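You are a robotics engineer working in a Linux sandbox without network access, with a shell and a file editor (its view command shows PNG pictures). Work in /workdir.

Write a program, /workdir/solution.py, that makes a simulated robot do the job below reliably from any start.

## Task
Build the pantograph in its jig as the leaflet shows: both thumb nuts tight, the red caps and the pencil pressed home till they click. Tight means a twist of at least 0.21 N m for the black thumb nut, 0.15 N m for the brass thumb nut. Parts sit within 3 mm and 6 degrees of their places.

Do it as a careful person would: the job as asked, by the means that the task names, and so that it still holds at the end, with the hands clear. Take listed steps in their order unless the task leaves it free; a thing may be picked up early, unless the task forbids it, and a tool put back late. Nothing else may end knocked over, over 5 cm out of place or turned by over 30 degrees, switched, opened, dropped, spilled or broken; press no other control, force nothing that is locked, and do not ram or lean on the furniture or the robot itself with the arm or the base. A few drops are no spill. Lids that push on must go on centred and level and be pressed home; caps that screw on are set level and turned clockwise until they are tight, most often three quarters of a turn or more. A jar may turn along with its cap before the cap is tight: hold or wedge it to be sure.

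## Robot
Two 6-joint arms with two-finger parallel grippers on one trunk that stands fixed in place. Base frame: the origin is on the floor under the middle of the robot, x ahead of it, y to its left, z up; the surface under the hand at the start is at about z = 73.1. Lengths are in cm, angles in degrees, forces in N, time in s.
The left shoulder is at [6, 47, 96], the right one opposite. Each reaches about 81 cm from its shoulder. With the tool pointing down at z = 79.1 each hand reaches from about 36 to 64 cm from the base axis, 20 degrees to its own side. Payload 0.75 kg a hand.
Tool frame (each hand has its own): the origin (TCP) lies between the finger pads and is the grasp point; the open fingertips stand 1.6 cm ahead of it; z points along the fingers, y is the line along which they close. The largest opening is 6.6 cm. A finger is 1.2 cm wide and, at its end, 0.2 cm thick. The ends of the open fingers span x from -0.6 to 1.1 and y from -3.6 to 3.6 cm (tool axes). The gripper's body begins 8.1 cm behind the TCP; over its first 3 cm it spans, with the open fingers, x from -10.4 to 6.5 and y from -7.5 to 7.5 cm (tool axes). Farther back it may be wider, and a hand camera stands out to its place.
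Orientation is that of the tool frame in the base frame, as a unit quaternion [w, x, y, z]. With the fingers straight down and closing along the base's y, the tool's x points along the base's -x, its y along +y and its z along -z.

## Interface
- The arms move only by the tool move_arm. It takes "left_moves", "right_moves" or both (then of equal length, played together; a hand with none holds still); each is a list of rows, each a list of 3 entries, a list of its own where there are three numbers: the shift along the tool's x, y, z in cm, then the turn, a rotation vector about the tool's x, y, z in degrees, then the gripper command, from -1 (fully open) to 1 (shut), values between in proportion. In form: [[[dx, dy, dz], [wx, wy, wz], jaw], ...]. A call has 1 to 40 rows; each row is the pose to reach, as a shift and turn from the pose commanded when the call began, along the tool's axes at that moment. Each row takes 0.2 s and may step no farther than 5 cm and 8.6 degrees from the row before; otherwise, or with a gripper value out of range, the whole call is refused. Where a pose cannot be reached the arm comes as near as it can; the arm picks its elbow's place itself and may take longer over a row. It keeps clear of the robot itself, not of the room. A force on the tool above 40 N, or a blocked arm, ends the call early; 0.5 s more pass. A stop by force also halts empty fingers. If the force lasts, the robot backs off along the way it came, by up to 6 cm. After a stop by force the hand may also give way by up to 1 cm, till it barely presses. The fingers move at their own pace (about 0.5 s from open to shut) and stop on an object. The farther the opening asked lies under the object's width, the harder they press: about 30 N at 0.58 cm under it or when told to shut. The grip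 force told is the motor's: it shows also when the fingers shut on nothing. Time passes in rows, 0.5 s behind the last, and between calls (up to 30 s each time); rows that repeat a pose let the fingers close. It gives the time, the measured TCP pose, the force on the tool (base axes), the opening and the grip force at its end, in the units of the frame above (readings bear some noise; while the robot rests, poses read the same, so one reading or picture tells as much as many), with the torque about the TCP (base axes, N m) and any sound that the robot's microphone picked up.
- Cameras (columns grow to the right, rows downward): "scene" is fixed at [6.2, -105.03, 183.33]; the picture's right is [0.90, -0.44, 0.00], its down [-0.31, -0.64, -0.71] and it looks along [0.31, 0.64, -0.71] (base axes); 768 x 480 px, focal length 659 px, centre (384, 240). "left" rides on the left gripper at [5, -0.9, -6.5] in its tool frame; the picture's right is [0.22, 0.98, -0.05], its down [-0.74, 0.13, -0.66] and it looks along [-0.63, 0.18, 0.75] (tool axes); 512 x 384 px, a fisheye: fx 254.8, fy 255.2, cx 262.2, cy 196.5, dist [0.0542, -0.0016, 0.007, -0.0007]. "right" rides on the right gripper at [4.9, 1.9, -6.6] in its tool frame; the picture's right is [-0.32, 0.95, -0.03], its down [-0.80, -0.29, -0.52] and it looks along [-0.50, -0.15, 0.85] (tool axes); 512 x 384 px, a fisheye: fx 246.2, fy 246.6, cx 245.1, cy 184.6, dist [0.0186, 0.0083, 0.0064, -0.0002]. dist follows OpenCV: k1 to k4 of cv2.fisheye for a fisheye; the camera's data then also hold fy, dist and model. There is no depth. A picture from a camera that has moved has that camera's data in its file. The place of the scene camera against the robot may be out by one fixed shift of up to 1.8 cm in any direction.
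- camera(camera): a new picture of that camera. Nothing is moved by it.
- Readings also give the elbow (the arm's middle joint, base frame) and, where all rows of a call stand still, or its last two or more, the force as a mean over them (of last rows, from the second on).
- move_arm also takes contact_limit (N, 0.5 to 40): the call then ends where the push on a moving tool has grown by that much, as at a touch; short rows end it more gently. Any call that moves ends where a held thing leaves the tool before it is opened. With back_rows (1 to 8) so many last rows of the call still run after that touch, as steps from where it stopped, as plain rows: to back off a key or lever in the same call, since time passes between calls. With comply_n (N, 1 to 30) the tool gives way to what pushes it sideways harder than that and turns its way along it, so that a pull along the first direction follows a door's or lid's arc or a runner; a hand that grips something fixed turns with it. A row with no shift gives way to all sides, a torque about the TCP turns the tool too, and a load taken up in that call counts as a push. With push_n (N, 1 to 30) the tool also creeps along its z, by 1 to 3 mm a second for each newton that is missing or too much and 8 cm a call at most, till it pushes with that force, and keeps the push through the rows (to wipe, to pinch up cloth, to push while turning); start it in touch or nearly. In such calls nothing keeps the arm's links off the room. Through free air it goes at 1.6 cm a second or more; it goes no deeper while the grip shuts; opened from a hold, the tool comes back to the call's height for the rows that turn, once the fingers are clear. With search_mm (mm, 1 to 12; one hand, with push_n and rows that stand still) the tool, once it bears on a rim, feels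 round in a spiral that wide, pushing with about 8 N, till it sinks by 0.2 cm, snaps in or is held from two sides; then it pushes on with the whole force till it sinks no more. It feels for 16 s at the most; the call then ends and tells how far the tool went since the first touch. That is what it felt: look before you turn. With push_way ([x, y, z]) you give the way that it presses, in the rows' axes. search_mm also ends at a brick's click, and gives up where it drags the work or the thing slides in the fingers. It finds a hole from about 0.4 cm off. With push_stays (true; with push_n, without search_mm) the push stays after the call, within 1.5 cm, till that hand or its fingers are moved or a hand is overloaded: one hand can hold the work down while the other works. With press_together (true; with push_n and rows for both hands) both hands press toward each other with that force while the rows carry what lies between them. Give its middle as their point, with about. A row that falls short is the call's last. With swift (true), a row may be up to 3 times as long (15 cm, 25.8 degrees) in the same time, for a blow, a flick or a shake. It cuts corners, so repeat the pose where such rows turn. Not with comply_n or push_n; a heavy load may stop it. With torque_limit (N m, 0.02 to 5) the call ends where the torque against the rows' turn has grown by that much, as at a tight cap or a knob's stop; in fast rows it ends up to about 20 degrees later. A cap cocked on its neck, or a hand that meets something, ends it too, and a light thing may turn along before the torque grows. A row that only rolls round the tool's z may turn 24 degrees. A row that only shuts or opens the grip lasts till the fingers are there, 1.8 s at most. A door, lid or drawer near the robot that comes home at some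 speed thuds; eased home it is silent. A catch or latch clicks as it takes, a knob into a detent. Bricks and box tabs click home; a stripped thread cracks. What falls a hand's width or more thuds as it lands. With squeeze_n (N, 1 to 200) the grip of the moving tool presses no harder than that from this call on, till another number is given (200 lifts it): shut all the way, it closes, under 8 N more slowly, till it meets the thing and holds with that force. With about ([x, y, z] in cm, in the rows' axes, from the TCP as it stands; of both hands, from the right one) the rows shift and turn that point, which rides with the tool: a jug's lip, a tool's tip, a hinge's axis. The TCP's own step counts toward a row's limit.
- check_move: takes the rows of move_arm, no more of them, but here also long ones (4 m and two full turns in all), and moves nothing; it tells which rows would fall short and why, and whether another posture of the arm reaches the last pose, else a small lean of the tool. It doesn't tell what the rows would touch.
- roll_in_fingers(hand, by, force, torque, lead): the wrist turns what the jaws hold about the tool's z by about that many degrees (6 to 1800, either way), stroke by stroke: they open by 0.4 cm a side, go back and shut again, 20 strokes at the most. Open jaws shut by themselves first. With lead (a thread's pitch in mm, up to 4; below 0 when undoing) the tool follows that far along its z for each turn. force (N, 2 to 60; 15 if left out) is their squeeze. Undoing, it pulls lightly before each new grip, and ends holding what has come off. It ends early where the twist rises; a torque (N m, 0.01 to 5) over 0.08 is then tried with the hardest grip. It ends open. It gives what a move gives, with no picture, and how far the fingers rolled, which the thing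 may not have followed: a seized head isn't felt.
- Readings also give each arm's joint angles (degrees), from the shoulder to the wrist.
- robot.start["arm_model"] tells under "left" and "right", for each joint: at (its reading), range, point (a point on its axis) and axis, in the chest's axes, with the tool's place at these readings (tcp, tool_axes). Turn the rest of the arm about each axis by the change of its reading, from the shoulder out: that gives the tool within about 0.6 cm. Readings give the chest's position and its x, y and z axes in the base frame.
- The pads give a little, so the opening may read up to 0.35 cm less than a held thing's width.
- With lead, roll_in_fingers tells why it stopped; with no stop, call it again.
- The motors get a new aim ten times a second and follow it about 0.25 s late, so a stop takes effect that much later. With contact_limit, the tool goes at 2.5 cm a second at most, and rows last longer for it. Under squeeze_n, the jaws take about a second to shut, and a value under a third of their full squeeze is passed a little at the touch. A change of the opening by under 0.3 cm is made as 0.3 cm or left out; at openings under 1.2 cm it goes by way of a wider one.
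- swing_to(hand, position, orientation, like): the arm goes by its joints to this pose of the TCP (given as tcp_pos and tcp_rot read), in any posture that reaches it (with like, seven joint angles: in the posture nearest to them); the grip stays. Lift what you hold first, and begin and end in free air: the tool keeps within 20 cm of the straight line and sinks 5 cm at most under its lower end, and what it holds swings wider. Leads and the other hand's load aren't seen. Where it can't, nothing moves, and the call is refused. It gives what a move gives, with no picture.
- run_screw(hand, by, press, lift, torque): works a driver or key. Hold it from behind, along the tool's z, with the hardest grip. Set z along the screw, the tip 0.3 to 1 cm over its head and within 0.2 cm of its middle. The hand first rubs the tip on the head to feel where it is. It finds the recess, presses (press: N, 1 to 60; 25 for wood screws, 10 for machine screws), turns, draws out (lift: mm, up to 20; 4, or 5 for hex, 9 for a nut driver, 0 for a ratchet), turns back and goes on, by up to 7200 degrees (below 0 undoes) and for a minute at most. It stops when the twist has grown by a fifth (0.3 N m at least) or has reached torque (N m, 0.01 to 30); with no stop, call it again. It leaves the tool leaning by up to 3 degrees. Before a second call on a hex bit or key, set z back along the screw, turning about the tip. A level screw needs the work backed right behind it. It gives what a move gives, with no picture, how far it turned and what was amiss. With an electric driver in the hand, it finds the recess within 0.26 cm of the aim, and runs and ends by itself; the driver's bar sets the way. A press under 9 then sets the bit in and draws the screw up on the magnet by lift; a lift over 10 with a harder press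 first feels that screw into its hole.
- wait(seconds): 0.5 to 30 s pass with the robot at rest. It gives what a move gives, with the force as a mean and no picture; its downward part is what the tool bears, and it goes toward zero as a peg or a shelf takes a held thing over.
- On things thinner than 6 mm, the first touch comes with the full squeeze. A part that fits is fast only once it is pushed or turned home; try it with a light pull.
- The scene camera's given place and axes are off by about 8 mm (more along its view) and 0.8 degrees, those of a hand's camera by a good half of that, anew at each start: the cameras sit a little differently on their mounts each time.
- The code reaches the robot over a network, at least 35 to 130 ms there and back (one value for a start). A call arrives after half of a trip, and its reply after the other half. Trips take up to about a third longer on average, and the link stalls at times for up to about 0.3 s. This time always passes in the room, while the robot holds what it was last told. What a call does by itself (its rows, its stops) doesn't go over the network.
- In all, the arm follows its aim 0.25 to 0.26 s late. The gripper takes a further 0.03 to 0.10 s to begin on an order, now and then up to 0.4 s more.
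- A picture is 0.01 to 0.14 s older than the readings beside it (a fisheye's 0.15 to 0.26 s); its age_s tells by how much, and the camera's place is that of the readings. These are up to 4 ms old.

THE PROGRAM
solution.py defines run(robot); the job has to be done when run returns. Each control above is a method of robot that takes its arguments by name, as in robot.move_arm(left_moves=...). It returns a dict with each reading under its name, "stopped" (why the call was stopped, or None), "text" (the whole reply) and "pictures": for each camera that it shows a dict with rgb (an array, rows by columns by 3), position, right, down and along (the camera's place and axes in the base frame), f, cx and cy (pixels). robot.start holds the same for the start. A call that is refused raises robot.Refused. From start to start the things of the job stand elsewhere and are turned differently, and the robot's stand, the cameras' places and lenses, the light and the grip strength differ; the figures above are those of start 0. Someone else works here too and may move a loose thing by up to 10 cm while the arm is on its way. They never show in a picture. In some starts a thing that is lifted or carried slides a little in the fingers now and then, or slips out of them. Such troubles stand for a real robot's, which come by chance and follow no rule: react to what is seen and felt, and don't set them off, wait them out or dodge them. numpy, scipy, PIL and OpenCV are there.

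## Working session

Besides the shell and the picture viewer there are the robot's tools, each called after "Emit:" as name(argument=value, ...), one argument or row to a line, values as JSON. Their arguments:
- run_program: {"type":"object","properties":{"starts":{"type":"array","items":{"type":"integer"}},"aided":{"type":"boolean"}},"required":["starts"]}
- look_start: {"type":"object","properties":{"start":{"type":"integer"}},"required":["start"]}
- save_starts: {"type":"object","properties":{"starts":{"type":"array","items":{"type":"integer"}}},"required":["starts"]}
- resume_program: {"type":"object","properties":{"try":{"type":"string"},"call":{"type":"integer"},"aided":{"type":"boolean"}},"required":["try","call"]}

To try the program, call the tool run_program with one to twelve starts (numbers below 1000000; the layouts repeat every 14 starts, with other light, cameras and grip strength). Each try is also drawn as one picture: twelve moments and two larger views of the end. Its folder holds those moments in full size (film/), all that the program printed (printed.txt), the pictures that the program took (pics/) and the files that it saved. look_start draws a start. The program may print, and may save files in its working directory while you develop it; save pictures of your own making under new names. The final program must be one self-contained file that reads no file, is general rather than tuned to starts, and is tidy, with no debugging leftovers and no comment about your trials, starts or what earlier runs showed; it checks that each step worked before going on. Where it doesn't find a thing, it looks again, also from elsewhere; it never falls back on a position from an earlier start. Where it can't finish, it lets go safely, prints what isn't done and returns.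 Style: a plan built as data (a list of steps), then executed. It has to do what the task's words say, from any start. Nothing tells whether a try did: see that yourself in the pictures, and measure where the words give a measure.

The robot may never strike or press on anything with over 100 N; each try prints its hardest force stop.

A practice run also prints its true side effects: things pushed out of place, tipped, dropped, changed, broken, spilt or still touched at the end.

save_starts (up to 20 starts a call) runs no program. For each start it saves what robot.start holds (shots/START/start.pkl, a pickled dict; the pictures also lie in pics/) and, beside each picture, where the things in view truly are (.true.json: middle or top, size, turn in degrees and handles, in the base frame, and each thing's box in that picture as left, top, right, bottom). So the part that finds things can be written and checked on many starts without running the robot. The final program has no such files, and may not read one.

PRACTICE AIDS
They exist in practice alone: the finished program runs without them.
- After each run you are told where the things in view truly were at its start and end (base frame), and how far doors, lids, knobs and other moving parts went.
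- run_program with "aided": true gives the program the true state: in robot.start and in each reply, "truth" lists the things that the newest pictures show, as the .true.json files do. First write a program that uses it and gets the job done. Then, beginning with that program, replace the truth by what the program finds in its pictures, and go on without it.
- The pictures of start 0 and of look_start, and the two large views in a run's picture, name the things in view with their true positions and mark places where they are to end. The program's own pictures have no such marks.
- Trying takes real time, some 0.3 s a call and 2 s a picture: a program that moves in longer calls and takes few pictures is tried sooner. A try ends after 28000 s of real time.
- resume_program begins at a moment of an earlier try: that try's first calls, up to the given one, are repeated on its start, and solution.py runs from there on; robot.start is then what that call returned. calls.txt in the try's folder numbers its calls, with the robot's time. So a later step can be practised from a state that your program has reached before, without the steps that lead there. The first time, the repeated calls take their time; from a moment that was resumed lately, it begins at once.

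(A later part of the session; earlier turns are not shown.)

```bash
cd /workdir && cat src/40_arm* src/60_cell*
```

```text
# -------------------------------------------------------------------- arms

OPEN, STRIDE = 6.6, 4.8                          # the widest opening and the longest row
SLOT = 1.3                                       # how much wider than a part the fingers open round it
PARKED = np.array([0, -25, 115, 0, 75, 0.])
DROOP = np.array([0, 0, .26, 0, .1, 0])          # reading less aim, in the middle of the friction
FRICTION = np.array([.11, 0, .5, .1, .3, .12])
STIFFNESS = np.array([.75, 3.1, 4.5, 1.36, 2, .18])    # N m per degree


def nodding(q):
    """The step that turns the tool in the arm's plane."""
    return about(turn(2, q[0])[:3, 1])


def solve(side, q, T, grip=np.eye(4), give=None):
    """Joint angles near q that bring `grip`, a frame on the tool, as near as can be to T.

    With `give`, a unit step, the shoulder keeps still, and the tool strays that way to make up for it.
    """
    start, q = q, np.array(q, float)
    weight, drag = np.diag([1, 1, 1, 6, 6, 6.]), np.array([.003, .003, .003, .015, .003, .003])**2
    if give is not None:
        weight -= .867 * weight @ np.outer(give, give)
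        drag[1] = 900
    for _ in range(8):
        now = forward(side, q) @ grip
        J, gap = weight @ jacobian(side, q, now[:3, 3]), weight @ difference(T, now)
        step = np.linalg.solve(J.T @ J + np.diag(drag + .004 * length(gap[:3])),
                               J.T @ gap + drag * (start - q))
        q += step
        if np.abs(step).max() < .01:
            break
    return q


class Arm:
    """One arm.  Joint angles are the true ones, that is, readings plus calibrated offsets."""

    def __init__(self, robot, side):
        self.robot, self.side = robot, side
        self.offsets = np.zeros(6)
        self.base = np.eye(4)            # from the arm's own frame to the common one
        self.sag = {-1: 3.4, 1: .3}      # the shoulder's lag when it lifts and when it lowers
        self.trim = np.zeros(6)
        self.opening = OPEN
        self.held, self.grip = None, np.eye(4)
        self.heard = ""
        self.note(robot.start)
        self.aim, self.adrift = self.reading, True
        picture = robot.start["pictures"][side]
        axes = Rotation.from_matrix(np.array([picture[k] for k in ("right", "down", "along")]).T)
        self.mount = inv(self.tool) @ pose(picture["position"], axes.as_matrix())
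        self.white = None

    def note(self, reply):
        self.reply, self.reading = reply, read_joints(self.side, reply)
        self.width, self.force = reply[self.side + "_grip_width"], np.array(reply[self.side + "_force"])
        self.heard += "".join(line for line in reply["text"].splitlines() if line.startswith("heard"))
        if self.held:
            self.held.T = self.tool @ self.grip

    @property
    def q(self):
        return self.reading + self.offsets

    @property
    def tool(self):
        return self.tool_at(self.q)

    @property
    def twist(self):
        """The torque with which the hand turns clockwise about its own axis."""
        return -np.dot(self.reply[self.side + "_ft_torque"], forward(self.side, self.reading)[:3, 2])

    def tool_at(self, q):
        return self.base @ forward(self.side, q)

    def joints_for(self, T):
        return inverse(self.side, inv(self.base) @ T)

    def near(self, q, T, **how):
        return solve(self.side, q, inv(self.base) @ T, **how)

    def outward(self, T):
        """Level axes with x from the shoulder towards T."""
        return turn(2, bearing(T[:3, 3] - SHOULDER[self.side]))[:3, :3]

    def reaches(self, q):
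        readings = q - self.offsets
        return ((readings > LOWEST + 3) & (readings < HIGHEST - (3, 0, 3, 3, 3, 3))).all(-1)

    def bodies(self, q, width):
        """The solids of the arm's far end, fingers first, with their poses at the joint angles."""
        frames = links(self.side, q)
        tool = self.base @ frames[5]
        jaws = [pose(sign * Y * width / 2, np.diag([1, sign, 1])) for sign in (1, -1)]
        return [(FINGER, tool @ jaw) for jaw in jaws] + [(PALM, tool), (LOWER_ARM, self.base @ frames[3])]

    def shift(self, q, by):
        """Joint angles from q on that move the tool along a straight line."""
        T, path, count = self.tool_at(q), [q], int(np.ceil(length(by) / 2))
        for k in range(count):
            path.append(self.near(path[-1], pose(by * ((k + 1) / count)**1.3) @ T))
        return path

    def load(self, q):
        """The weight's moment about the shoulder; about 1 at the jig."""
        frames = links(self.side, q)
        out = [length(frames[k][..., :2, 3] - SHOULDER[self.side][:2]) for k in (1, 3, 5)]
        return np.maximum(.3, (.45 * out[0] + .41 * out[1] + .14 * out[2]) / 43.5)

    def swing(self, aim):
        """Aims at joint readings outright, which also tells exactly what the command is."""
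        T = forward(self.side, aim)
        self.note(self.robot.swing_to(
            hand=self.side, position=T[:3, 3].tolist(),
            orientation=np.roll(Rotation.from_matrix(T[:3, :3]).as_quat(), 1).tolist(),
            like=np.insert(aim * JOINT_SIGN[self.side], 2, 0).tolist()))
        self.aim, self.adrift = aim, False

    def play(self, aims, **options):
        """Sends joint aims as rows; returns False if the robot stopped the call."""
        rows, aims, width = [self.aim], list(np.clip(aims, LOWEST, HIGHEST - .05)), self.width
        while aims:
            step = difference(forward(self.side, aims[0]), forward(self.side, rows[-1]))
            count = int(max(length(step[:3]), 34 * length(step[3:])) / STRIDE) + 1
            if count > 1:
                aims[:1] = np.linspace(rows[-1], aims[0], count + 1)[1:]
            else:
                rows.append(aims.pop(0))
        for first in range(1, len(rows), 40):
            batch = np.array(rows[first:first + 40])
            steps = inv(forward(self.side, self.aim)) @ forward(self.side, batch)
            spins = Rotation.from_matrix(steps[:, :3, :3]).as_rotvec(degrees=True)
            jaw = float(np.clip(1 - 2 * self.opening / OPEN, -1, 1))
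            moves = [[step[:3, 3].tolist(), spin.tolist(), jaw] for step, spin in zip(steps, spins)]
            self.note(self.robot.move_arm(**{self.side + "_moves": moves}, **options))
            self.aim = batch[-1]
            self.adrift |= "out of reach" in self.reply["text"]
            if self.reply["stopped"] or "measured one" in self.reply["text"]:
                self.aim, self.adrift = self.reading, True
                if self.held and "left the tool" in self.reply["text"]:
                    part, self.held = self.held, None
                    part.astray = True
                    self.fingers(width + SLOT)
                    raise Failed(f"the {part.name} slipped from the fingers")
                return False
        return True

    def follow(self, path, rest=0, learn=True, **options):
        """Moves along joint angles, one to a row, aiming past them by the joints' friction."""
        path = np.array([self.q, *path])
        moves = np.diff(path, axis=0)
        ways, way = [], np.zeros(6)
        for move in [moves[0], *moves]:
            way = np.clip(way + move / (.3 * FRICTION + .02), -1, 1)
            ways.append(way)
        ways, load = np.array(ways), self.load(path)
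        lag = DROOP - FRICTION * ways
        lag[:, 1] = load * np.interp(ways[:, 1], (-1, 1), (self.sag[-1], self.sag[1]))
        aims = path - self.offsets - lag + self.trim
        if abs(aims[0, 1] - self.aim[1]) < .5 or len(path) == 2:
            aims = aims[1:]
        done = self.play([*aims] + [aims[-1]] * rest, **options)
        if done and learn and abs(way[1]) == 1 and abs(path[-1, 1] - path[max(0, len(path) - 5), 1]) > 1:
            sag = (self.reading[1] - self.aim[1]) / load[-1]
            self.sag[way[1]] += np.clip(.3 * (sag - self.sag[way[1]]), -.3, .3)
        return done

    def glide(self, q, rest=0):
        self.trim[:] = 0
        return self.follow(between(self.q, q), rest)

    def creep(self, T, grip, pace=.4, give=None):
        """Takes `grip` straight to T while its friction holds the shoulder; returns the aimed angles."""
        start, path = self.tool @ grip, [self.q]
        give = nodding(self.q) if give is None else give
        gap = difference(T, start)
        count = int(max(length(gap[:3]), 4 * length(gap[3:])) / pace) + 1
        for k in range(count):
            path.append(self.near(path[-1], nudge(start, gap * (k + 1) / count), grip=grip, give=give))
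        self.follow(path[1:])
        return path[-1]

    def settle(self, T, grip, across, upright=.12, tries=6, points=np.zeros((1, 3)), give=None):
        """Creeps through free air till the points of `grip` are that near to their places."""
        for _ in range(tries):
            miss = self.creep(T, grip, give=give) - self.q
            self.trim += np.clip(.35 * miss, -.15, .15) * (1, 0, 1, 1, 1, 1)
            gaps = apply(self.tool @ grip, points) - apply(T, points)
            if length(gaps[:, :2]).max() < across and abs(gaps[:, 2].mean()) < upright:
                return True
        return False

    def bear(self, path, down, outs=0, **options):
        """Presses `grip`, which is in touch, down with about that force (and outwards with `outs`) along a path."""
        T = forward(self.side, path[0]) @ self.grip
        forces = np.outer(outs, self.outward(T)[:, 0]) - down * Z
        torques = forces @ np.degrees(jacobian(self.side, path[0], T[:3, 3])[:3]) / 100
        lag = DROOP - FRICTION * (0, 0, 1, 0, 0, 0)
        lag[1] = self.load(path[0]) * (.65 * self.sag[1] + .35 * self.sag[-1])
        return self.play(path - self.offsets - lag + self.trim + torques / STIFFNESS, **options)

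    def ease(self):
        """Stops bearing down."""
        if not self.adrift:
            self.follow([self.q], rest=1)

    def withdraw(self):
        self.creep(raised(self.tool, 2.5), np.eye(4))

    def arc(self, T, grip, pace):
        """Joint angles that turn `grip` about the vertical through T, as far as a still shoulder allows."""
        heading, path, leans = bearing((self.tool @ grip)[:3, 0]), [self.q], [90]
        while True:
            q = self.near(path[-1], pose(T[:3, 3]) @ turn(2, heading + pace * len(path)), grip=grip,
                          give=self.hinge(path[-1], grip))
            leans.append(tilt(self.tool_at(q) @ grip))
            if abs(q[5]) > max(166, abs(path[-1][5])) or leans[-1] > max(4, leans[-2]):
                return path[1:] or path
            path.append(q)

    def hinge(self, q, grip):
        """How the tool gives as it turns `grip`; a leaning tool rocks on its pads."""
        return about(forward(self.side, q)[:3, 1]) if tilt(grip) < 177 else nodding(q)

    def fingers(self, opening, **options):
        self.opening = min(opening, OPEN)
        self.play([self.aim] * 2, **options)


def between(a, b):
    """Joint angles from after a up to b, in steps that make an easy pace."""
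    span = np.abs(b - a)
    count = int(max(span[:3].max() / 3, span[3:5].max() / 6, span[5] / 7.5)) + 1
    return np.linspace(a, b, count + 1)[1:]


# --------------------------------------------------- moving about, and finding

KIT = {"right": ["red cap"] * 3 + ["pencil stand", "pencil", "brass thumb nut", "tracer stand", "tracer pin",
                                   "black thumb nut", "anchor block"] + ["pivot pin"] * 3,
       "left": ["pencil bar", "anchor bar", "short bar", "short bar"]}
AMPLE = 3.                               # clearances are not told apart beyond this
DETOURS = [(0, 0), (2.5, 0), (5, 0), (2.5, 7), (8, 0), (6, 7), (2.5, 15), (12, 0), (9, 15), (17, 0),
           (5, 25), (13, 25), (24, 10)]      # how far a way rises, and how far it is drawn in


def resting(across, yaw, height=.04, tip=.01):
    """The slack of a thing that lies on a level top."""
    return np.diag([across, across, height, tip, tip, yaw])


class Cell(Rig):
    """All that is known about the things on the table, and how to get round among them."""

    def __init__(self, robot):
        super().__init__(robot)
        self.parts, self.stands, self.walls, self.trays = [], [], [], {}
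        self.random = np.random.default_rng(0)

    def things(self, *skip):
        """What stands on the table at a known place."""
        every = [self.jig, *self.trays.values(), *self.stands, *self.parts]
        return [thing for thing in every if thing.T is not None and thing not in skip]

    def around(self, thing):
        """What might hide a part of the thing."""
        return [other for other in self.things(thing) if other not in self.trays.values()
                and length(other.middle - thing.middle) < other.solid.radius + thing.solid.radius + 5]

    def ground(self, spots):
        """The points of the table, the trays, the jig's plate or the linkage at the given x and y."""
        spots = np.c_[spots[:, :2], np.full(len(spots), self.table + .1)]
        level = np.full(len(spots), self.table)
        slabs = [(slab, 0) for slab in (self.jig, *self.trays.values())]
        slabs += [(bar, BAR * self.scale) for bar in self.parts if bar.built and bar.name.endswith("bar")]
        for slab, top in slabs:
            planes = slab.solid.planes[0]
            under = apply(inv(slab.T), spots) * (1, 1, 0) + (top - .1) * Z
            on = (under @ planes[:, :3].T + planes[:, 3]).max(1) < 0
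            level[on] = np.maximum(level[on], slab.T[2, 3] + top)
        return np.c_[spots[:, :2], level]

    # ---- keeping clear

    def gaps(self, bodies, things, floor=0.):
        """For each pose of the (solid, poses) bodies, their distance from the table and the things."""
        gaps = np.full(len(bodies[0][1]), AMPLE)
        clouds = [apply(thing.T, thing.solid.cloud) for thing in things]
        for solid, poses in bodies:
            corners = apply(poses, solid.corners)
            low, high = corners.min(1) - AMPLE, corners.max(1) + AMPLE
            gaps = np.minimum(gaps, corners[..., 2].min(1) - self.table - floor)
            for thing, cloud in zip(things, clouds):
                near = np.flatnonzero((gaps > 0) & ((low < cloud.max(0)) & (high > cloud.min(0))).all(1))
                for i in np.array_split(near, len(near) // 200 + 1) if len(near) else ():
                    first = thing.solid.distance(apply(inv(thing.T), corners[i])).min(1)
                    close = cloud[((cloud > low[i].min(0)) & (cloud < high[i].max(0))).all(1)]
                    second = solid.distance(apply(inv(poses[i]), close)).min(1, initial=AMPLE)
                    gaps[i] = np.minimum(gaps[i], np.minimum(first, second))
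        return gaps

    def clearance(self, arm, q, things, floor=0.):
        """How far the arm and its load keep from the things at each row of joint angles."""
        bodies = arm.bodies(q, max(arm.width, arm.opening))
        if arm.held:
            bodies.append((arm.held.solid, arm.tool_at(q) @ arm.grip))
< truncated lines 310-336 >
... return max(ways, key=lambda way: way[0])

    def travel(self, arm, q, rest=1, first=False):
        """Goes to q by a clear way; if this arm comes `first`, the other makes room for it."""
        if arm.adrift:
            arm.follow(arm.shift(arm.q, 4 * Z)[1:])
            arm.swing(arm.aim)
        gap, path = self.way_to(arm, q)
        if gap < 2 and first and not self.other(arm).held:
            self.park(self.other(arm))
            gap, path = self.way_to(arm, q)
        if gap < .8:
            raise Failed(f"the {arm.side} arm finds no clear way")
        arm.trim[:] = 0
        if not arm.follow(path, rest):
            raise Failed(f"the {arm.side} arm was stopped on its way")

    def parked(self, arm):
        return np.abs(arm.q - PARKED)[:3].max() < 6

    def park(self, arm):
        if not self.parked(arm):
            self.travel(arm, PARKED, rest=0)

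    # ---- looking

    def viewpoint(self, arm, points, distance, views=(), floor=0., skip=()):
        """A clear posture that shows the points, from elsewhere than the given views and not too flatly."""
        target = points.mean(0)
        q = self.facing(arm, target, *self.random.uniform(
            (distance, -80, -25, -100), (distance + 12, 80, 70, 100), (1500, 4)).T)
        q = q[arm.reaches(q) & (q[:, 4] > 8) & (q[:, 2] > 28) & (np.abs(q[:, 5]) < 120)]
        tools = arm.tool_at(q)
        eyes = (tools @ arm.mount)[:, :3, 3]
        worth = distance / length(eyes - target) - np.abs(q - arm.q).max(1) / 600
        worth -= np.maximum(0, np.ptp(points[:, :2], axis=0).max()**.5 / 8 - unit(eyes - target)[:, 2]) * 2
        if views:
            taken = unit(np.array([view.T[:3, 3] for view in views]) - target)
            worth += length(np.cross(unit(eyes - target)[:, None], taken)).min(1)
        lowest = np.minimum(apply(tools, PALM.corners)[..., 2].min(1), tools[:, 2, 3] - 2)
        order = [i for i in np.argsort(-worth) if lowest[i] > self.table + floor]
        blockers = [thing for thing in self.things(*skip) + self.limbs(self.other(arm))
                    if length(thing.middle - target) < thing.solid.radius + 12]
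        sway = [Thing("limb", limb.solid, raised(limb.T, by)) for limb in self.limbs(self.other(arm)) for by in (-3, 4)]
        best, most = None, -np.inf
        for first in range(0, len(order), 40):
            batch = np.array(order[first:first + 40])
            if worth[batch[0]] < most + .25:
                break
            for i in batch[self.clearance(arm, q[batch], self.obstacles(arm) + sway) > 2.6]:
                fingers = [Thing("limb", *body) for body in arm.bodies(q[i], arm.opening)[:2]]
                hidden = np.any([thing.hides(eyes[i], points) for thing in blockers + fingers], 0).mean()
                if worth[i] - 1.5 * hidden > most and self.way_to(arm, q[i])[0] > 1.5:
                    best, most = q[i], worth[i] - 1.5 * hidden
        if best is None:
            raise Failed(f"the {arm.side} hand finds no place to look from")
        return best

    def look(self, arm, points, distance, count, views=(), **how):
        """The given views and so many new ones."""
        views = list(views)
        for _ in range(count):
            self.travel(arm, self.viewpoint(arm, points, distance, views, **how), rest=2)
            views.append(self.picture(arm))
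        return views

    def confirm(self, views, thing, least=.55):
        """Fits the thing within its slack; if the views don't bear that out, leaves it as it was."""
        before, others, solid = thing.T, self.around(thing), thing.solid
        for last in (False, False, True):
            for view in views:
                view.T = view.reckoned
            fit(views, [thing], others, [grope(views, thing, others)])
            if last or not thing.name.endswith("bar") or thing.match < .25:
                break
            # A bar's long edges fit anywhere along it, so its holes and ends are sought by themselves.
            slid = thing.T @ pose(np.outer(np.r_[0:8:.1, -8:0:.1], X))
            scores = edge_score(views, solid, slid, 0, within=.85 * self.scale) + colour_score(views, solid, slid)
            if scores.max() < scores[0] + .08:
                break
            thing.T = slid[scores.argmax()]
        if thing.match > least and thing.seen > 12:
            return True
        thing.T = before
        return False

    def find_tray(self, views, side):
        """Outlines the blue tray that the views show, with the rails that run across it."""
        grid = np.stack(np.meshgrid(np.arange(20, 100, .25), np.arange(-80, 80, .25)), -1)
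        spots = np.c_[grid.reshape(-1, 2), np.full(grid.size // 2, self.table + BOARD * self.scale)]
        blue, count = 0, 1e-6
        for view in views:
            at, shown = view.index(view.project(spots))
            blue, count = blue + shown * (likeness(view.tint[at], COLOURS["board"]) > .4), count + shown
        blue = (blue / count > .5) & (self.jig.solid.distance(apply(inv(self.jig.T), spots)) > .5)
        blue &= (spots[:, 1] > self.jig.T[1, 3]) == (side == "left")
        mask = cv2.morphologyEx(np.uint8(blue).reshape(grid.shape[:2]), cv2.MORPH_OPEN, np.ones((4, 4)))
        _, labels = cv2.connectedComponents(cv2.dilate(mask, np.ones((15, 15))))
        sizes = np.bincount(labels[mask > 0], minlength=1)
        if sizes.max() < 500:
            return None
        inside = grid[(labels == sizes.argmax()) & (mask > 0)]
        middle, (long, wide), angle = cv2.minAreaRect(np.float32(inside))
        if long < wide:
            long, wide, angle = wide, long, angle + 90
        T = pose((*middle, spots[0, 2])) @ turn(2, angle)
        pieces = [("board", box(long / 2, wide / 2, (-BOARD * self.scale, 0)))]
        filled, stops = np.histogram((inside - middle) @ T[:2, 0], np.arange(1.5 - long / 2, long / 2 - 1.5, .3))
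        if side == "left":
            ends = stops[np.flatnonzero(np.diff(np.r_[0, filled < .3 * np.median(filled), 0]))]
            pieces += [("tube", box(span, wide / 2, (0, (RAIL - BOARD) * self.scale)))
                       for span in ends.reshape(-1, 2)]
        self.trays[side] = Thing("tray", Solid(pieces), T)
        return self.trays[side]

    def candidates(self, views, solid, stances, centre, reach, count):
        """The poses round the centre at which the views show most of the solid's colours and edges."""
        step = .3 if solid.radius < 6 else .6
        offsets = np.stack(np.meshgrid(*[np.arange(-reach, reach, step)] * 2), -1).reshape(-1, 2)
        spots = self.ground(centre[:2] + offsets[length(offsets) < reach])
        tints, found = np.unique(solid.inner_tints, axis=0)[:, None], []
        for view in views:
            view.dull(self.ground(view.on_level(self.table + .3))[:, 2] == self.table, "table")
        for stance in stances:
            cores, shows = spots + apply(stance, solid.balance)[2] * Z, 0
            for view in views:
                at, shown = view.index(view.project(cores))
                shows = shows + likeness(view.tint[at], tints).max(0) * view.odd[at] * shown
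            for part in set(self.things()) & set(self.parts):
                shows *= part.solid.distance(apply(inv(part.T), cores)) > .15
            likely = np.argsort(-shows)[:min(2000, 60 + (shows > .3 * shows.max()).sum())]
            for heading in solid.headings(stance, min(20, 45 / solid.radius)):
                poses = pose(spots[likely]) @ heading
                found.append((colour_score(views, solid, poses), poses))
        enough = .6 * max(scores.max() for scores, _ in found)
        for scores, poses in found:
            tiles = np.where(scores > enough, np.floor(poses[:, :2, 3] / 6) @ (1, 100), np.nan)
            for tile in np.unique(tiles[scores > enough]):
                scores[tiles == tile] += 2.5 * edge_score(views, solid, poses[tiles == tile], 1)
        scores, poses = map(np.concatenate, zip(*found))
        marks, chosen = apply(poses, np.array([solid.middle, solid.middle + Z])), []
        for _ in range(count):
            k = scores.argmax()
            chosen.append(poses[k])
            scores[length(marks - marks[k]).max(1) < max(.8, solid.radius / 6)] = 0
        return chosen

    def search(self, views, thing, centre, reach, misses, upright=False):
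        """Seeks a thing round the centre, the less choosy the more often it was missed; returns whether it is found."""
        solid, thing.T, thing.sought = thing.solid, None, centre
        stances = [pose(POINTED.get(thing.name, 0) * self.scale * Z)] + solid.stances[1:] * (not upright)
        if thing.name.endswith("bar"):
            ways = [(RAIL - BOARD, 0)] + [(0, 0), (DECK + BAR, 0), (1, 90), (1.9, 90)] * (not upright)
            stances = [raised(turn(0, roll), high * self.scale) for high, roll in ways]
        if thing.name == "pencil" and misses:
            stances += [turn(1, lean) @ pose(-solid.high * Z * (lean > 90)) for lean in (35, 50, 65, 115, 130)]
        best, most = None, .6 if thing in self.stands or thing.name in POINTED else .72 - .045 * misses
        for T in self.candidates(views, solid, stances, centre, reach, 3 + 2 * len(stances)):
            for spin in (0, 180) if thing.name == "pencil bar" else (0,):
                trial = Thing(thing.name, solid, T @ turn(2, spin))
                trial.slack = resting(.25, .5 / solid.radius, .08, .04 if thing.name == "pencil" else .01)
                if thing.name.endswith("bar"):
                    trial.slack[2:5] *= 1 if upright else 3
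                    if self.confirm(views, trial, .25):
                        trial.slack /= 2
                if self.confirm(views, trial, .35) and not self.clashes(trial):
                    worth = trial.match + .3 * colour_score(views, solid, trial.T)
                    if thing.name == "pencil bar":
                        sleeve = self.detail(views, trial, lambda p: p[:, 2] > 1)[2].mean()
                        if sleeve < .45 and not upright:
                            sleeve, trial.T = .45, trial.T @ pose(BAR * self.scale * Z) @ turn(0, 180)
                        worth += sleeve - .55
                    if worth > most:
                        best, most = trial, worth
            if most > 1.05:
                break
        if best:
            thing.T, thing.match = best.T, best.match
            if thing.name == "anchor bar" and self.bore(views, thing, 1) > self.bore(views, thing, -1):
                thing.T = thing.T @ turn(2, 180)
            if thing.name == "red cap":
                thing.T = max(thing.T, thing.T @ pose(solid.high * Z) @ turn(0, 180),
                              key=lambda T: self.hollow(views, T))
        thing.astray = not best
        return bool(best)

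    def clashes(self, thing):
        """Whether the thing would take up the room of a known part."""
        inside = apply(thing.T, thing.solid.inner)
        return any((part.solid.distance(apply(inv(part.T), inside)) < 0).mean() > .25
                   for part in self.parts if part.T is not None)

    def hollow(self, views, T):
        """What speaks for a dark hole in the underside of a cap at T, or, below zero, against it."""
        evidence = 0
        for view in views:
            at, shown = view.index(view.project(lathe((.15, 0), (.55, 0), sides=8) * self.scale, T))
            middle, rim = view.image[at][:, 0].reshape(2, -1) + 4
            facing = -T[:3, 2] @ unit((view.T - T)[:3, 3])
            evidence += shown.all() * max(facing - .25, 0) * (np.log(np.median(rim) / middle.min()) - .12)
        return evidence

    def bore(self, views, bar, end):
        """The radius that the views show for the hole at one end of a long bar."""
        middle = (end * PITCH * self.scale, 0)
        points, offsets, weights = self.detail(views, bar, lambda p: length(p[:, :2] - middle) < .6)
        return np.average(np.append(length(points[:, :2] - middle) - offsets, .4 * self.scale),
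                          weights=np.append(weights, .1))

    def detail(self, views, thing, chosen):
        """The chosen edge points of the thing, with how far outside them the views' edges lie, and how surely."""
        found = [(np.zeros((1, 3)), [0], [0])]
        for view in views:
            edges = view.edges(thing.solid, thing.T, spacing=1)
            edges = Edges(*(column[chosen(edges.points)] for column in edges))
            if len(edges.points):
                offset, weight = view.offsets(view.project(edges.points, thing.T), edges, 1.3)
                pixel = length(apply(thing.T, edges.points) - view.T[:3, 3]) / view.focal[0]
                found.append((edges.points, offset * pixel, weight))
        return [np.concatenate(column) for column in zip(*found)]

    def fence(self):
        """Walls off the robot's platform, and the leaflet's room behind the jig up to the trays."""
        apex = apply(self.jig.T, np.append(STATIONS["apex"], -PLATE) * self.scale)
        wings = []
        for side, sign in (("left", 1), ("right", -1)):
            width = 22
            if side in self.trays:
                tray = apply(self.trays[side].T, self.trays[side].solid.cloud) - apex
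                width = (sign * tray[tray[:, 0] > 6, 1]).min(initial=38) - 1
            wings.append(np.array([(x, y, z) for y in (0, sign * width) for z in (0, 29)
                                   for x in (3.4 - abs(y) / 9 + z / 4, 26)]))
        self.walls = [Thing("platform", PLATFORM, np.eye(4)),
                      Thing("leaflet", Solid([("white", wing) for wing in wings]), pose(apex))]

    def survey(self):
        """Finds the two trays and everything on them."""
        solids = make_parts(self.scale)
        self.fence()
        for arm in self.arms:
            sought = [Thing(name, solids[name], None) for name in KIT[arm.side]]
            for thing in sought:
                (self.stands if thing.name.endswith("stand") else self.parts).append(thing)
            for k, (x, y) in enumerate(((54, 38), (42, 46), (62, 32))):
                centre = np.array([x, y * np.sign(SHOULDER[arm.side][1]), self.table])
                self.travel(arm, self.facing(arm, centre, 40, 0, 15, 0), rest=2)
                views = [self.picture(arm)]
                for corner in (0, 0), (.5, .4), (-.5, .4), (-.5, -.4), (.5, -.4), None:
                    tray = self.find_tray(views, arm.side)
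                    if tray:
                        self.fence()
                        centre = tray.T[:3, 3]
                    if tray and corner:
                        spot = apply(tray.T, np.append(tray.solid.high[:2] * corner, 2))
                        views = self.look(arm, spot[None], 24, 1, views, floor=13)
                if arm.side in self.trays and all([self.search(views, thing, centre, 19 + 4 * k, k, k == 0)
                                                   for thing in sought if thing.T is None]):
                    break
            self.park(arm)
```

```bash
cd /workdir && cat src/85_* src/90_*
```

```text
# --------------------------------------------------------------- making fast

THREAD = .1                              # how far a nut sinks in a turn
DRAG = .06                               # the torque that it takes to turn a loose one


class Fastener(Fitter):
    """Presses parts home and tightens nuts."""

    def push(self, arm, T):
        """Bears down along T's axis ever harder, rocking a little so that nothing binds, till it clicks."""
        q, out, slant = arm.q, 0, -T[:3, 2] @ arm.outward(T)[:, 0]
        for force in (5, 10, 14, 18, 22, 26, 29, 32):
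            going = arm.bear([q] * 6, force, slant * force + out + 5 * np.array([0, -1, -1, 1, 1, 0]))
            drift = (arm.tool @ arm.grip - T)[:3, 3] @ arm.outward(T)
            print("   F%d" % force, "%.1f" % out, drift, (arm.force @ arm.outward(T)).round())  #D
            if not going or self.clicked() or arm.force[2] > 31 or length(drift) > .9:
                break
            out = np.clip(out - 15 * drift[0], -10, 10)
        arm.ease()

    def clicked(self):
        return any("snap" in arm.heard for arm in self.arms)

    def press_cap(self, cap, T):
        arm, top = self.touch(cap.top, self.arms, cap)
        self.push(arm, top)
        arm.withdraw()
        return self.clicked()

    def press_pencil(self, pencil, T):
        """The pencil's bar would tip over its rest, so the left hand holds the linkage down meanwhile."""
        left, right = self.arms
        cap = max((part for part in self.parts if part.name == "red cap"), key=lambda part: part.T[1, 3])
        self.take_hold(pencil, [right])
        q = self.touch(cap.top, [left], cap)[0].q
        for force in (5, 10, 14):
            left.bear([q] * 2, force)
        self.push(right, pencil.T)
        left.ease()
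        left.withdraw()
        right.settle(pose((T - pencil.T)[:3, 3] * (1, 1, 0)) @ pencil.T, right.grip, .08, .3, tries=3)
        self.let_go(right)
        right.withdraw()
        return self.clicked()

    def wrench(self, T):
        """The arm, and the nut's frame on its tool, that best suit turning a nut at T."""
        choices = []
        for arm, lean in itertools.product(self.arms, np.r_[0, 7.5:40:2.5]):
            axes = leaning(bearing(T[:3, 3] - SHOULDER[arm.side]), lean, 0)
            tool = pose(T[:3, 3] + Z) @ axes @ pose((-lean / 200, 0, .35 + lean / 150) - FINGERTIP)
            cost = strain(arm, arm.joints_for(tool), tool) + lean / 8 + 1.2 * (lean > 0)
            choices.append((cost, arm, inv(tool) @ T))
        return min(choices, key=lambda choice: choice[0])[1:]

    def tighten(self, arm, T, width):
        """Turns on by little steps while the fingers hold the nut well; yields the torques that it bears."""
        last = 0
        for q in arm.arc(arm.tool @ arm.grip, arm.grip, -3)[:25]:
            if not arm.bear([q] * 2, 9, 2) or arm.width < width - .35 or (T - arm.tool @ arm.grip)[2, 3] > .5:
                return
            print("   twist %.2f w %.2f" % (arm.twist, arm.width))  #D
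            yield (last + arm.twist) / 2
            last = arm.twist

    def screw(self, nut, T):
        """Runs a nut that sits on its stud down, stroke by stroke; returns whether it is tight with a margin."""
        arm, grip = self.wrench(T)
        width, height, margin, snug, tight = nut.solid.widths[0], nut.T[2, 3] - T[2, 3], 1.4, False, False
        self.park(self.other(arm))
        arm.opening, arm.grip = width + SLOT, grip
        while height > -.4 and not tight:
            place = raised(T, max(height, 0))
            if (arm.adrift or length((arm.tool @ grip - place)[:3, 3]) > 1
                    or abs(arm.q[1] - arm.joints_for(place @ inv(grip))[1]) > 2):
                self.hover(arm, place, grip, 2)
                arm.creep(raised(place, .5), grip)
            arm.follow(arm.arc(raised(place, .5), grip, 7.5))
            place = pose(place[:3, 3]) @ turn(2, bearing((arm.tool @ grip)[:3, 0]))
            arm.settle(place, grip, .12, .15, give=arm.hinge(arm.q, grip))
            arm.fingers(0)
            if abs(arm.width - width) > .4:
                nut.astray = True
                arm.fingers(width + SLOT)
                raise Failed(f"the fingers missed the {nut.name}")
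            stroke = arm.arc(raised(place, (arm.tool @ grip - place)[2, 3]), grip, -6)
            height -= THREAD * max(len(stroke), 8) / 60
            arm.trim[:] = 0
            snug = snug or not arm.bear(stroke, 12, 2, torque_limit=.1)
            if snug:
                twists = [0]
                for twist in self.tighten(arm, T, width):
                    twists.append(twist - DRAG)
                    tight = twists[-1] > margin * TIGHT[nut.name]
                    snug = len(twists) < 8 or max(twists) > .09
                    if tight or not snug:
                        break
                if max(twists) > TIGHT[nut.name]:
                    margin = max(margin - .15, 1)
            print("   stroke", len(stroke), difference(arm.tool @ grip, T)[:3], arm.q[[1, 2, 5]].round(1), "%.1f" % tilt(arm.tool @ grip), arm.force.round(), "%.2f" % arm.twist)  #D
            arm.opening = width + SLOT
            arm.bear([arm.q] * 3, 3)
        arm.withdraw()
        return tight




# -------------------------------------------------------------------- the job

# The leaflet's steps.
PLAN = [
    Step("anchor block", ["anchor"], 0, .62),
    Step("tracer pin", ["tracer"], 0, .6),
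    Step("pivot pin", ["apex"], 0, .845),
    Step("pivot pin", ["left"], 0, .845),
    Step("pivot pin", ["right"], 0, .845),
    Step("anchor bar", ["anchor", "apex"], DECK, 2.26),
    Step("short bar", ["tracer", "right"], DECK, 2.26),
    Step("short bar", ["tracer", "left"], DECK + BAR, 1.64),
    Step("pencil bar", ["apex", "pencil"], DECK + BAR, 1.64),
    Step("red cap", ["apex"], DECK + 2 * BAR, 1.03, .15, Fastener.press_cap),
    Step("red cap", ["left"], DECK + 2 * BAR, 1.03, .15, Fastener.press_cap),
    Step("red cap", ["right"], DECK + 2 * BAR, 1.03, .15, Fastener.press_cap),
    Step("brass thumb nut", ["tracer"], DECK + 2 * BAR, .86, .7, Fastener.screw),
    Step("black thumb nut", ["anchor"], DECK + BAR, 1., .84, Fastener.screw),
    Step("pencil", ["pencil"], .12, 3.98, .12, Fastener.press_pencil),
]
# What is done differently where the apex lies too far off for the fingers, by the step's index.
FAR_APEX = {2: dict(put=Reacher.lead_in), 9: dict(put=Reacher.slip_on, fasten=Reacher.prod_cap)}


class Builder(Reacher):
    """Carries out the steps."""

    def plan(self):
        """The steps as they suit the place of the jig."""
        top = apply(self.jig.T, np.append(STATIONS["apex"], 3.5) * self.scale)
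        spans = []
        for arm in self.arms:
            stretched = np.r_[bearing(top - SHOULDER[arm.side]), HIGHEST[1] + arm.offsets[1], 0, 0, 0, 0]
            spans.append(length(top - links(arm.side, stretched)[1][:3, 3]))
        print("   spans", np.array(spans) - FOREARM - HAND)  #D
        changes = FAR_APEX if min(spans) > FOREARM + HAND + 1.4 else {}
        return [step._replace(**changes.get(k, {})) for k, step in enumerate(PLAN)]

    def place_of(self, step):
        ends = np.array([STATIONS[name] for name in step.stations])
        heading = bearing(ends[1] - ends[0]) if len(ends) > 1 else 90
        return self.jig.T @ pose(np.append(ends.mean(0), step.height) * self.scale) @ turn(2, heading)

    def attempt(self, step, part):
        """One go at a step, from whatever state the part is in; returns whether the step is done."""
        goal, proud = self.place_of(step), step.proud * self.scale
        begun = raised(goal, proud + .6 * (part.name in TIGHT))
        self.recover()
        if part.setbacks and length(part.middle - apply(goal, part.solid.middle)) < 5:
            self.inspect(part, goal if part.fast else raised(goal, proud), anew=True)
        if not part.fast and not self.sits(part, begun):
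            step.put(self, step, part, goal)
        if step.fasten and not part.fast and self.sits(part, begun):
            part.fast = step.fasten(self, part, goal)
            self.inspect(part, goal)
        return self.sits(part, goal) and (part.fast or not step.fasten)

    def carry_out(self, step):
        """Tries a step till it is seen to be done."""
        part = self.spare(step.part, self.place_of(step))
        for arm in self.arms:
            arm.heard = ""
        for part.setbacks in range(8):
            try:
                part.built, trouble = self.attempt(step, part), f"the {part.name} does not sit as it should"
            except (Failed, self.robot.Refused) as failure:
                trouble = str(failure)
            if part.built:
                return
            print("   TROUBLE", step.stations, trouble)  #D
        raise Failed(trouble)

    def retire(self):
        """Empties the hands and takes them clear of the work."""
        for arm in sorted(self.arms, key=lambda arm: not arm.held) * 2:
            try:
                self.recover()
                self.park(arm)
            except (Failed, self.robot.Refused) as trouble:
                print("Clearing the hands:", trouble)
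                if arm.held:
                    self.let_go(arm)


def run(robot):
    builder, steps = Builder(robot), list(PLAN)
    try:
        builder.calibrate()
        builder.survey()
        steps = builder.plan()
        while steps:
            print(checkpoint(builder), steps[0].part, steps[0].stations)  #D
            builder.carry_out(steps[0])
            steps.pop(0)
        print(checkpoint(builder), "end")  #D
        print("The pantograph is built.")
    except (Failed, robot.Refused) as trouble:
        print("Stopped:", trouble)
        print("Not done:", ", ".join(f"{step.part} at {'-'.join(step.stations)}" for step in steps))
    builder.retire()
```

```bash
cd /workdir && sed -n 62,100p src/60_cell*; cat src/80_* src/70_*
```

```text
                    second = solid.distance(apply(inv(poses[i]), close)).min(1, initial=AMPLE)
                    gaps[i] = np.minimum(gaps[i], np.minimum(first, second))
        return gaps

    def clearance(self, arm, q, things, floor=0.):
        """How far the arm and its load keep from the things at each row of joint angles."""
        bodies = arm.bodies(q, max(arm.width, arm.opening))
        if arm.held:
            bodies.append((arm.held.solid, arm.tool_at(q) @ arm.grip))
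        return self.gaps(bodies, things, floor)

    def obstacles(self, arm):
        return self.things(arm.held) + self.walls + self.limbs(self.other(arm))

    def way_to(self, arm, q):
        """Joint angles that go up, across as low and far out as is clear, and down to q; with their clearance."""
        ends, ways = np.array([arm.q, q]), []
        heights = arm.tool_at(ends)[:, 2, 3]
        for rise, back in DETOURS:
            up, down = (arm.shift(end, Z * max(heights.min() + rise - z, least))
                        for end, z, least in zip(ends, heights, (0, 1.5)))
            for leg in up, down:
                out = (arm.tool_at(leg[-1])[:3, 3] - SHOULDER[arm.side]) * (1, 1, 0)
                leg += arm.shift(leg[-1], -unit(out) * np.clip(length(out) - 38, 0, back))[1:]
            path = np.array([*up, *between(up[-1], down[-1]), *down[-2::-1]])
            spots = arm.tool_at(path)[:, :2, 3]
            aloft = (length(spots - spots[0]) > .6) & (length(spots - spots[-1]) > .6)
            across = np.zeros(len(path), bool)
            across[len(up) - 1:len(path) - len(down) + 1] = aloft.any() or np.abs(q - arm.q).max() > 12
            gap = min(self.clearance(arm, path[aloft | across], self.things(arm.held)).min(initial=AMPLE),
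                      self.clearance(arm, path[across], self.walls).min(initial=AMPLE),
                      self.clearance(arm, path[1:], self.limbs(self.other(arm)), -np.inf).min())
            ways.append((gap, path[1:]))
            if gap > 2:
                break
        return max(ways, key=lambda way: way[0])

    def travel(self, arm, q, rest=1, first=False):
        """Goes to q by a clear way; if this arm comes `first`, the other makes room for it."""
# ---------------------------------------------------------------- handling


class Handler(Planner):
    """Takes parts up, carries them and lets them go."""

    def hover(self, arm, T, grip, height):
        """Brings `grip` that high over T, with the shoulder already as it should be at T."""
        tool = T @ inv(grip)
        inward = unit(SHOULDER[arm.side] - tool[:3, 3])
        starts = arm.joints_for(pose(np.outer([0, .5, 1, 2, 4], inward)) @ tool)
        starts = starts[np.isfinite(starts).all(1)]
        if not len(starts):
            raise Failed(f"the {arm.side} arm is too short")
        q = starts[0]
        if abs(q[4]) < 10:
            q = q + q[3] * np.array([0, 0, 0, -1, 0, 1])
        q[1] = min(q[1], HIGHEST[1] + arm.offsets[1])
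        q = arm.near(q, raised(T, height), grip=grip, give=nodding(q))
        self.travel(arm, q, rest=2, first=True)

    def land(self, arm, T):
        arm.settle(raised(T, .3), arm.grip, .1, .2, tries=4)
        arm.creep(raised(T, -.1), arm.grip, pace=.1)

    def touch(self, point, arms, *touched):
        """Brings the shut fingertips of one of the arms down on a point, as its `grip`; returns arm and pose."""
        top, leans, choices = pose(point), np.arange(0, 68, 1.5), []
        tips = FINGERTIP + np.outer(leans > 0, .4 * X)
        for arm, short in itertools.product(arms, (0, .2, .4, .6)):
            spot = pose(-short * arm.outward(top)[:, 0]) @ top
            tools = spot @ leaning(bearing(point - SHOULDER[arm.side]), leans, 0) @ pose(-tips)
            q = arm.joints_for(tools)
            costs = self.hindrance(arm, q, tools, np.array(0.), self.things(*touched)) + 40 * short**2
            costs += np.fmax(q[:, 1] - arm.offsets[1] - 66, 0)**2
            choices.append((costs.min(), arm, tools[costs.argmin()], spot))
        cost, arm, tool, spot = min(choices, key=lambda choice: choice[0])
        if not np.isfinite(cost):
            raise Failed("no fingertip gets at the part")
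        arm.opening, arm.grip = 0, inv(tool) @ spot
        self.hover(arm, spot, arm.grip, 1.5)
        self.land(arm, spot)
        print("   touch", arm.side, arm.q.round(1), (arm.tool @ arm.grip - top)[:3, 3] @ arm.outward(top))  #D
        return arm, spot

    def refind(self, part):
        """Looks for a part that is not where it was thought to be, ever more widely."""
        last = part.middle
        for misses, (reach, distance) in enumerate(((12, 22), (20, 28), (32, 34))):
            arm = min(self.arms, key=lambda arm: length(last - SHOULDER[arm.side]))
            self.park(self.other(arm))
            views = self.look(arm, self.ground(last[None]), distance, 4, floor=12, skip=[part])
            if self.search(views, part, last, reach, misses):
                return
        raise Failed(f"the {part.name} is nowhere to be seen")

    def grasp(self, part, hop):
        arm = hop.arm
        arm.opening = min(hop.width + SLOT, OPEN)
        self.hover(arm, part.T @ hop.grasp, np.eye(4), 2.5)
        part.slack = resting(.1, .12 / part.solid.radius, .03, .004)
        if not self.confirm([self.picture(arm)], part, .45):
            part.astray = True
            raise Failed(f"the {part.name} is not where it was")
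        tip = pose(FINGERTIP)
        target = part.T @ hop.grasp @ tip
        arm.creep(raised(target, .4), tip, pace=.6)
        arm.settle(target, tip, .09, .1, tries=4)
        arm.fingers(0)
        if not hop.width - .7 < arm.width < hop.width + .25 or arm.width < .1:
            arm.fingers(hop.width + SLOT)
            part.astray = True
            raise Failed(f"the fingers missed the {part.name}")
        arm.held, arm.grip = part, inv(arm.tool) @ part.T
        arm.grip[1, 3] = 0
        part.T = arm.tool @ arm.grip
        print("   picked", arm.side, "w %.2f/%.2f" % (arm.width, hop.width), "m %.2f" % part.match, "lean %d" % (180 - tilt(hop.grasp)), apply(inv(arm.grip), FINGERTIP), apply(hop.grasp, FINGERTIP))  #D

    def take_hold(self, part, arms, later=()):
        """Grasps the part with whichever of the arms does that best, minding the poses it is to have later."""
        things = self.things(part)
        costs, tools = map(np.array, zip(*(self.grasp_costs(arm, part, part.T, things) for arm in arms)))
        for T in later:
            costs += [self.grasp_costs(arm, part, T, things)[0] for arm in arms]
        if not np.isfinite(costs.min()):
            raise Failed(f"no hand gets at the {part.name}")
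        side, k = np.unravel_index(costs.argmin(), costs.shape)
        self.grasp(part, Hop(arms[side], inv(part.T) @ tools[side, k], part.solid.widths[k], None))
        return arms[side]

    def in_hand(self, arm, views):
        """Finds how the held part sits in the fingers: about as it did, or else slid a good way."""
        part, tool, fits = arm.held, arm.tool, []
        lever = part.T[:3, 3] - apply(tool, FINGERTIP - .4 * Z)
        swing = min(1, 4 / part.solid.radius)
        for loose in (1, 4):
            shifts = [np.r_[shift, 0, 0, 0] for shift in (tool[:3, :3] * (.1 * loose, .05, .1 * loose)).T]
            spins = (tool[:3, :3] * (.03, .05 * loose, .03) * swing).T
            part.slack = np.array(shifts + [np.r_[np.cross(spin, lever), spin] for spin in spins]).T
            part.T = tool @ arm.grip
            if self.confirm(views, part, .5):
                fits.append((part.match - .015 * loose, part.T))
        if fits:
            part.match, part.T = max(fits, key=lambda found: found[0])
            arm.grip = inv(tool) @ part.T
        return bool(fits)

    def let_go(self, arm):
        arm.held = None
        arm.fingers(arm.width + SLOT)

    def set_down(self, arm, goals):
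        part, (T, _, loosely) = arm.held, self.placing(arm, goals)
        self.hover(arm, T, arm.grip, 1.2)
        self.in_hand(arm, [self.picture(arm)])
        arm.settle(raised(T, .1), arm.grip, .3, .1, tries=3)
        self.let_go(arm)
        part.T, part.astray = pose(np.append(part.T[:2, 3], T[2, 3]), T[:3, :3]), bool(loosely)
        arm.withdraw()
        self.park(arm)

    def fetch(self, part, goals):
        """Returns the arm that holds the part in a grasp with which it reaches a goal."""
        for _ in range(6):
            if part.astray:
                self.refind(part)
            if part.name.endswith("bar") and abs(tilt(part.T) - 90) < 30:
                self.topple(part)
            elif part.name == "pencil bar" and tilt(part.T) > 90:
                self.turn_over(part)
            else:
                hop = self.next_hop(part, goals)
                self.grasp(part, hop)
                hop.arm.creep(raised(part.T, 4.6 if part.name == "pencil" else 1.5), hop.arm.grip)
                if hop.to is None:
                    return hop.arm
                self.set_down(hop.arm, [hop.to])
        raise Failed(f"the {part.name} does not come to lie as it should")

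    def topple(self, bar):
        """Tips a bar that stands on its edge over onto its underside."""
        face = unit(bar.T[:3, 2] * (1, 1, 0))
        arm, spot = self.touch(bar.T[:3, 3] + 2 * face + .6 * Z, self.arms)
        bar.astray = True
        arm.creep(pose(-2.5 * face) @ spot, arm.grip, pace=.15)
        arm.withdraw()

    def turn_over(self, bar):
        """Holds an overturned bar out to the other hand, which takes it from the far side and lays it down."""
        giver = self.take_hold(bar, self.arms)
        taker = self.other(giver)
        self.park(taker)
        meeting = pose((36, 0, 100)) @ leaning(bearing(SHOULDER[taker.side] * Y), 90, 180)
        self.travel(giver, rolled_over(giver.joints_for(meeting)), rest=2)
        held_at = apply(inv(giver.grip), FINGERTIP)[0]
        spot = apply(bar.T, (held_at - np.copysign(3.5, held_at), 0, BAR * self.scale / 2))
        grasp = inv(bar.T) @ pose(spot, meeting[:3, :3]) @ turn(0, 180) @ pose(.7 * Z - FINGERTIP)
        taker.opening = OPEN
        self.travel(taker, rolled_over(taker.joints_for(bar.T @ grasp @ pose(-5 * Z))), rest=2)
        bar.slack = resting(.3, .02, .3, .02)
        before = bar.T  #D
        self.confirm([self.picture(taker)], bar, .4)
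        print("   handed", bar.match, difference(bar.T, before), giver.q, taker.q)  #D
        taker.settle(bar.T @ grasp, np.eye(4), .15, .5)
        grip = inv(taker.tool) @ bar.T
        taker.fingers(0)
        if abs(taker.width - giver.width) > .3:
            taker.fingers(OPEN)
            giver, taker = taker, giver
        else:
            self.let_go(giver)
            taker.held, taker.grip = bar, grip
        giver.follow(giver.shift(giver.q, -6 * giver.tool[:3, 2]))
        self.park(giver)
        self.set_down(taker, self.halts(bar, [pose(.8 * Z), pose(2.1 * Z) @ turn(0, 180)]))
        bar.astray = True

    def recover(self):
        """Puts down what the hands still hold; as it hangs in the fingers, if it can't be set down firmly."""
        for arm in self.arms:
            if arm.held:
                hung = turn(1, 180) @ arm.grip
                hung = raised(hung, max(1.9, -apply(hung, arm.held.solid.corners)[:, 2].min()))
                loosely = [goal._replace(cost=20) for goal in self.halts(arm.held, [hung])]
                self.set_down(arm, self.halts(arm.held) + loosely)

    def spare(self, name, T):
        """The part of that name, not yet built in, that is handiest for the place T."""
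        return min((part for part in self.parts if part.name == name and not part.built),
                   key=lambda part: length(part.middle - T[:3, 3]) + 20 * part.astray)


# ------------------------------------------------------------ choosing grasps

HOP = 7.                                 # the cost of setting a part down and taking it anew
Hop = namedtuple("Hop", "arm grasp width to")
# A pose to let a part go in, how far its top then leans away from the arm, and what speaks against it.
Goal = namedtuple("Goal", "T cant cost", defaults=(0, 0))


def canted(arm, goal):
    return nudge(goal.T, about(arm.outward(goal.T)[:, 1] * np.radians(goal.cant)))


def strain(arm, q, tools):
    """What speaks against postures: a stretched arm moves jerkily, a straight wrist unsteadily."""
    lean = 180 - tilt(tools)
    terms = [(55 - q[..., 2]) / 16, (q[..., 1] - 64) / 5, (15 - q[..., 4]) / 15, (abs(q[..., 3]) - 45) / 25,
             lean / 45, abs(q[..., 5]) / 120, (abs(q[..., 5]) - 150) / 10, abs(tools[..., 2, 1]) * 5]
    cost = sum(np.maximum(term, 0)**2 for term in terms)
    return np.where(arm.reaches(q) & (lean < 75) & (q[..., 4] > -12), cost, np.inf)


def nod(q):
    """By how many radians the tool tips as it rises by a cm with the shoulder still."""
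    forearm, wrist = np.radians(q[..., 1] + q[..., 2]), np.radians(np.fmax(abs(q[..., 4]), 5))
    return np.nan_to_num(abs(np.cos(forearm)) / np.sin(wrist) / HAND)


def spun(arm, solid, T):
    """The poses that the solid's symmetry makes the same as T; a round one's start square to the arm."""
    if solid.symmetry == ROUND:
        way = (T[:3, 3] - SHOULDER[arm.side]) * (1, 1, 0) if abs(T[2, 2]) > .85 else Z
        T = T @ turn(2, bearing(T[:3, :3].T @ way))
    return T @ solid.spins


class Planner(Cell):
    """Finds the grasps, and the halts on the table between them, that take a part to its place."""

    def hindrance(self, arm, q, tools, widths, things):
        """The cost of postures in which the fingers stand open round a part."""
        cost = strain(arm, q, tools)
        for width in np.unique(widths):
            some = (cost < 25) & (widths == width)
            if some.any():
                bodies = arm.bodies(q[some], width + SLOT)
                fingers = self.gaps(bodies[:2] + arm.bodies(q[some], width)[:2], things)
                palm = self.gaps(bodies[2:3], things + self.walls)
                cost[some] += np.where((fingers > .1) & (palm > .3), .25 / np.maximum(fingers, .1)
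                                       + 1.2 / np.maximum(palm, .3), np.inf)
        return np.where(cost < 25, cost, np.inf)

    def grasp_costs(self, arm, part, T, things):
        """For each grasp of the part at T, the cost and the tool pose of its best spin."""
        solid = part.solid
        tools = spun(arm, solid, T) @ solid.grasps[:, None]
        q = arm.joints_for(tools)
        cost = self.hindrance(arm, q, tools, solid.widths[:, None], things) + (3 * max(solid.radius - 5, 0) * nod(q))**2
        return cost.min(1) + solid.costs / 2, tools[np.arange(len(cost)), cost.argmin(1)]

    def halts(self, part, stances=()):
        """Places on the free table before the jig, which both arms reach, to set the part down in."""
        solid, things, goals = part.solid, self.things(part) + self.walls, []
        spots = self.ground(np.array([(x, y) for y in (0, -5, 5, -10, 10) for x in (33, 30, 36)]))
        stays_upright = tilt(part.T) < 20 and part.name != "red cap"
        for stance in stances or solid.stances[part.name in POINTED:1 if stays_upright else None]:
            for heading in solid.headings(stance, 30):
                gaps = self.gaps([(solid, pose(spots) @ heading)], things, floor=-np.inf)
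                if gaps.max() > 1.5:
                    goals.append(Goal(pose(spots[gaps.argmax()]) @ heading))
        return goals

    def next_hop(self, part, goals):
        """The first hop of the best route to one of the goals."""
        things, halts = self.things(part), self.halts(part)
        here, tools = zip(*(self.grasp_costs(arm, part, part.T, things) for arm in self.arms))
        costs = np.array([[self.grasp_costs(arm, part, canted(arm, goal), near)[0] for arm in self.arms]
                          for some, near in ((goals, things), (halts, [self.jig])) for goal in some])
        to_go = np.array([goal.cost for goal in goals] + [np.inf] * len(halts))
        for _ in range(3):
            onward = (costs + to_go[:, None, None]).min(0)
            to_go[len(goals):] = HOP + (costs[len(goals):] + onward).min((1, 2))
        total = np.array(here) + costs + to_go[:, None, None]
        total += self.random.uniform(0, 1.5 * part.setbacks, total.shape[1:])
        if not np.isfinite(total.min()):
            raise Failed(f"no grasp takes the {part.name} to its place")
        to, side, k = np.unravel_index(total.argmin(), total.shape)
        return Hop(self.arms[side], inv(part.T) @ tools[side][k], part.solid.widths[k],
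                   halts[to - len(goals)] if to >= len(goals) else None)

    def placing(self, arm, goals):
        """Of the goals, in all the turns that are as good, the one best reached with the part as it is held."""
        poses = np.array([spun(arm, arm.held.solid, canted(arm, goal)) for goal in goals])
        if arm.held.solid.symmetry == ROUND:
            poses = poses @ turn(2, 90 - bearing(arm.grip[1, :3]))
        for short in (0, .2, .4, .8, 1.5):
            tools = pose(-short * arm.outward(goals[0].T)[:, 0]) @ poses @ inv(arm.grip)
            q = arm.joints_for(tools)
            cost = np.minimum(self.hindrance(arm, q, tools, np.array(arm.width), self.things(arm.held)),
                              strain(arm, q, tools) + 25) + np.array([[goal.cost] for goal in goals])
            if np.isfinite(cost.min()):
                k, spin = np.unravel_index(cost.argmin(), cost.shape)
                return goals[k]._replace(T=goals[k].T @ inv(canted(arm, goals[k])) @ poses[k, spin])
        raise Failed(f"the {arm.held.name} cannot reach its place as it is held")
```

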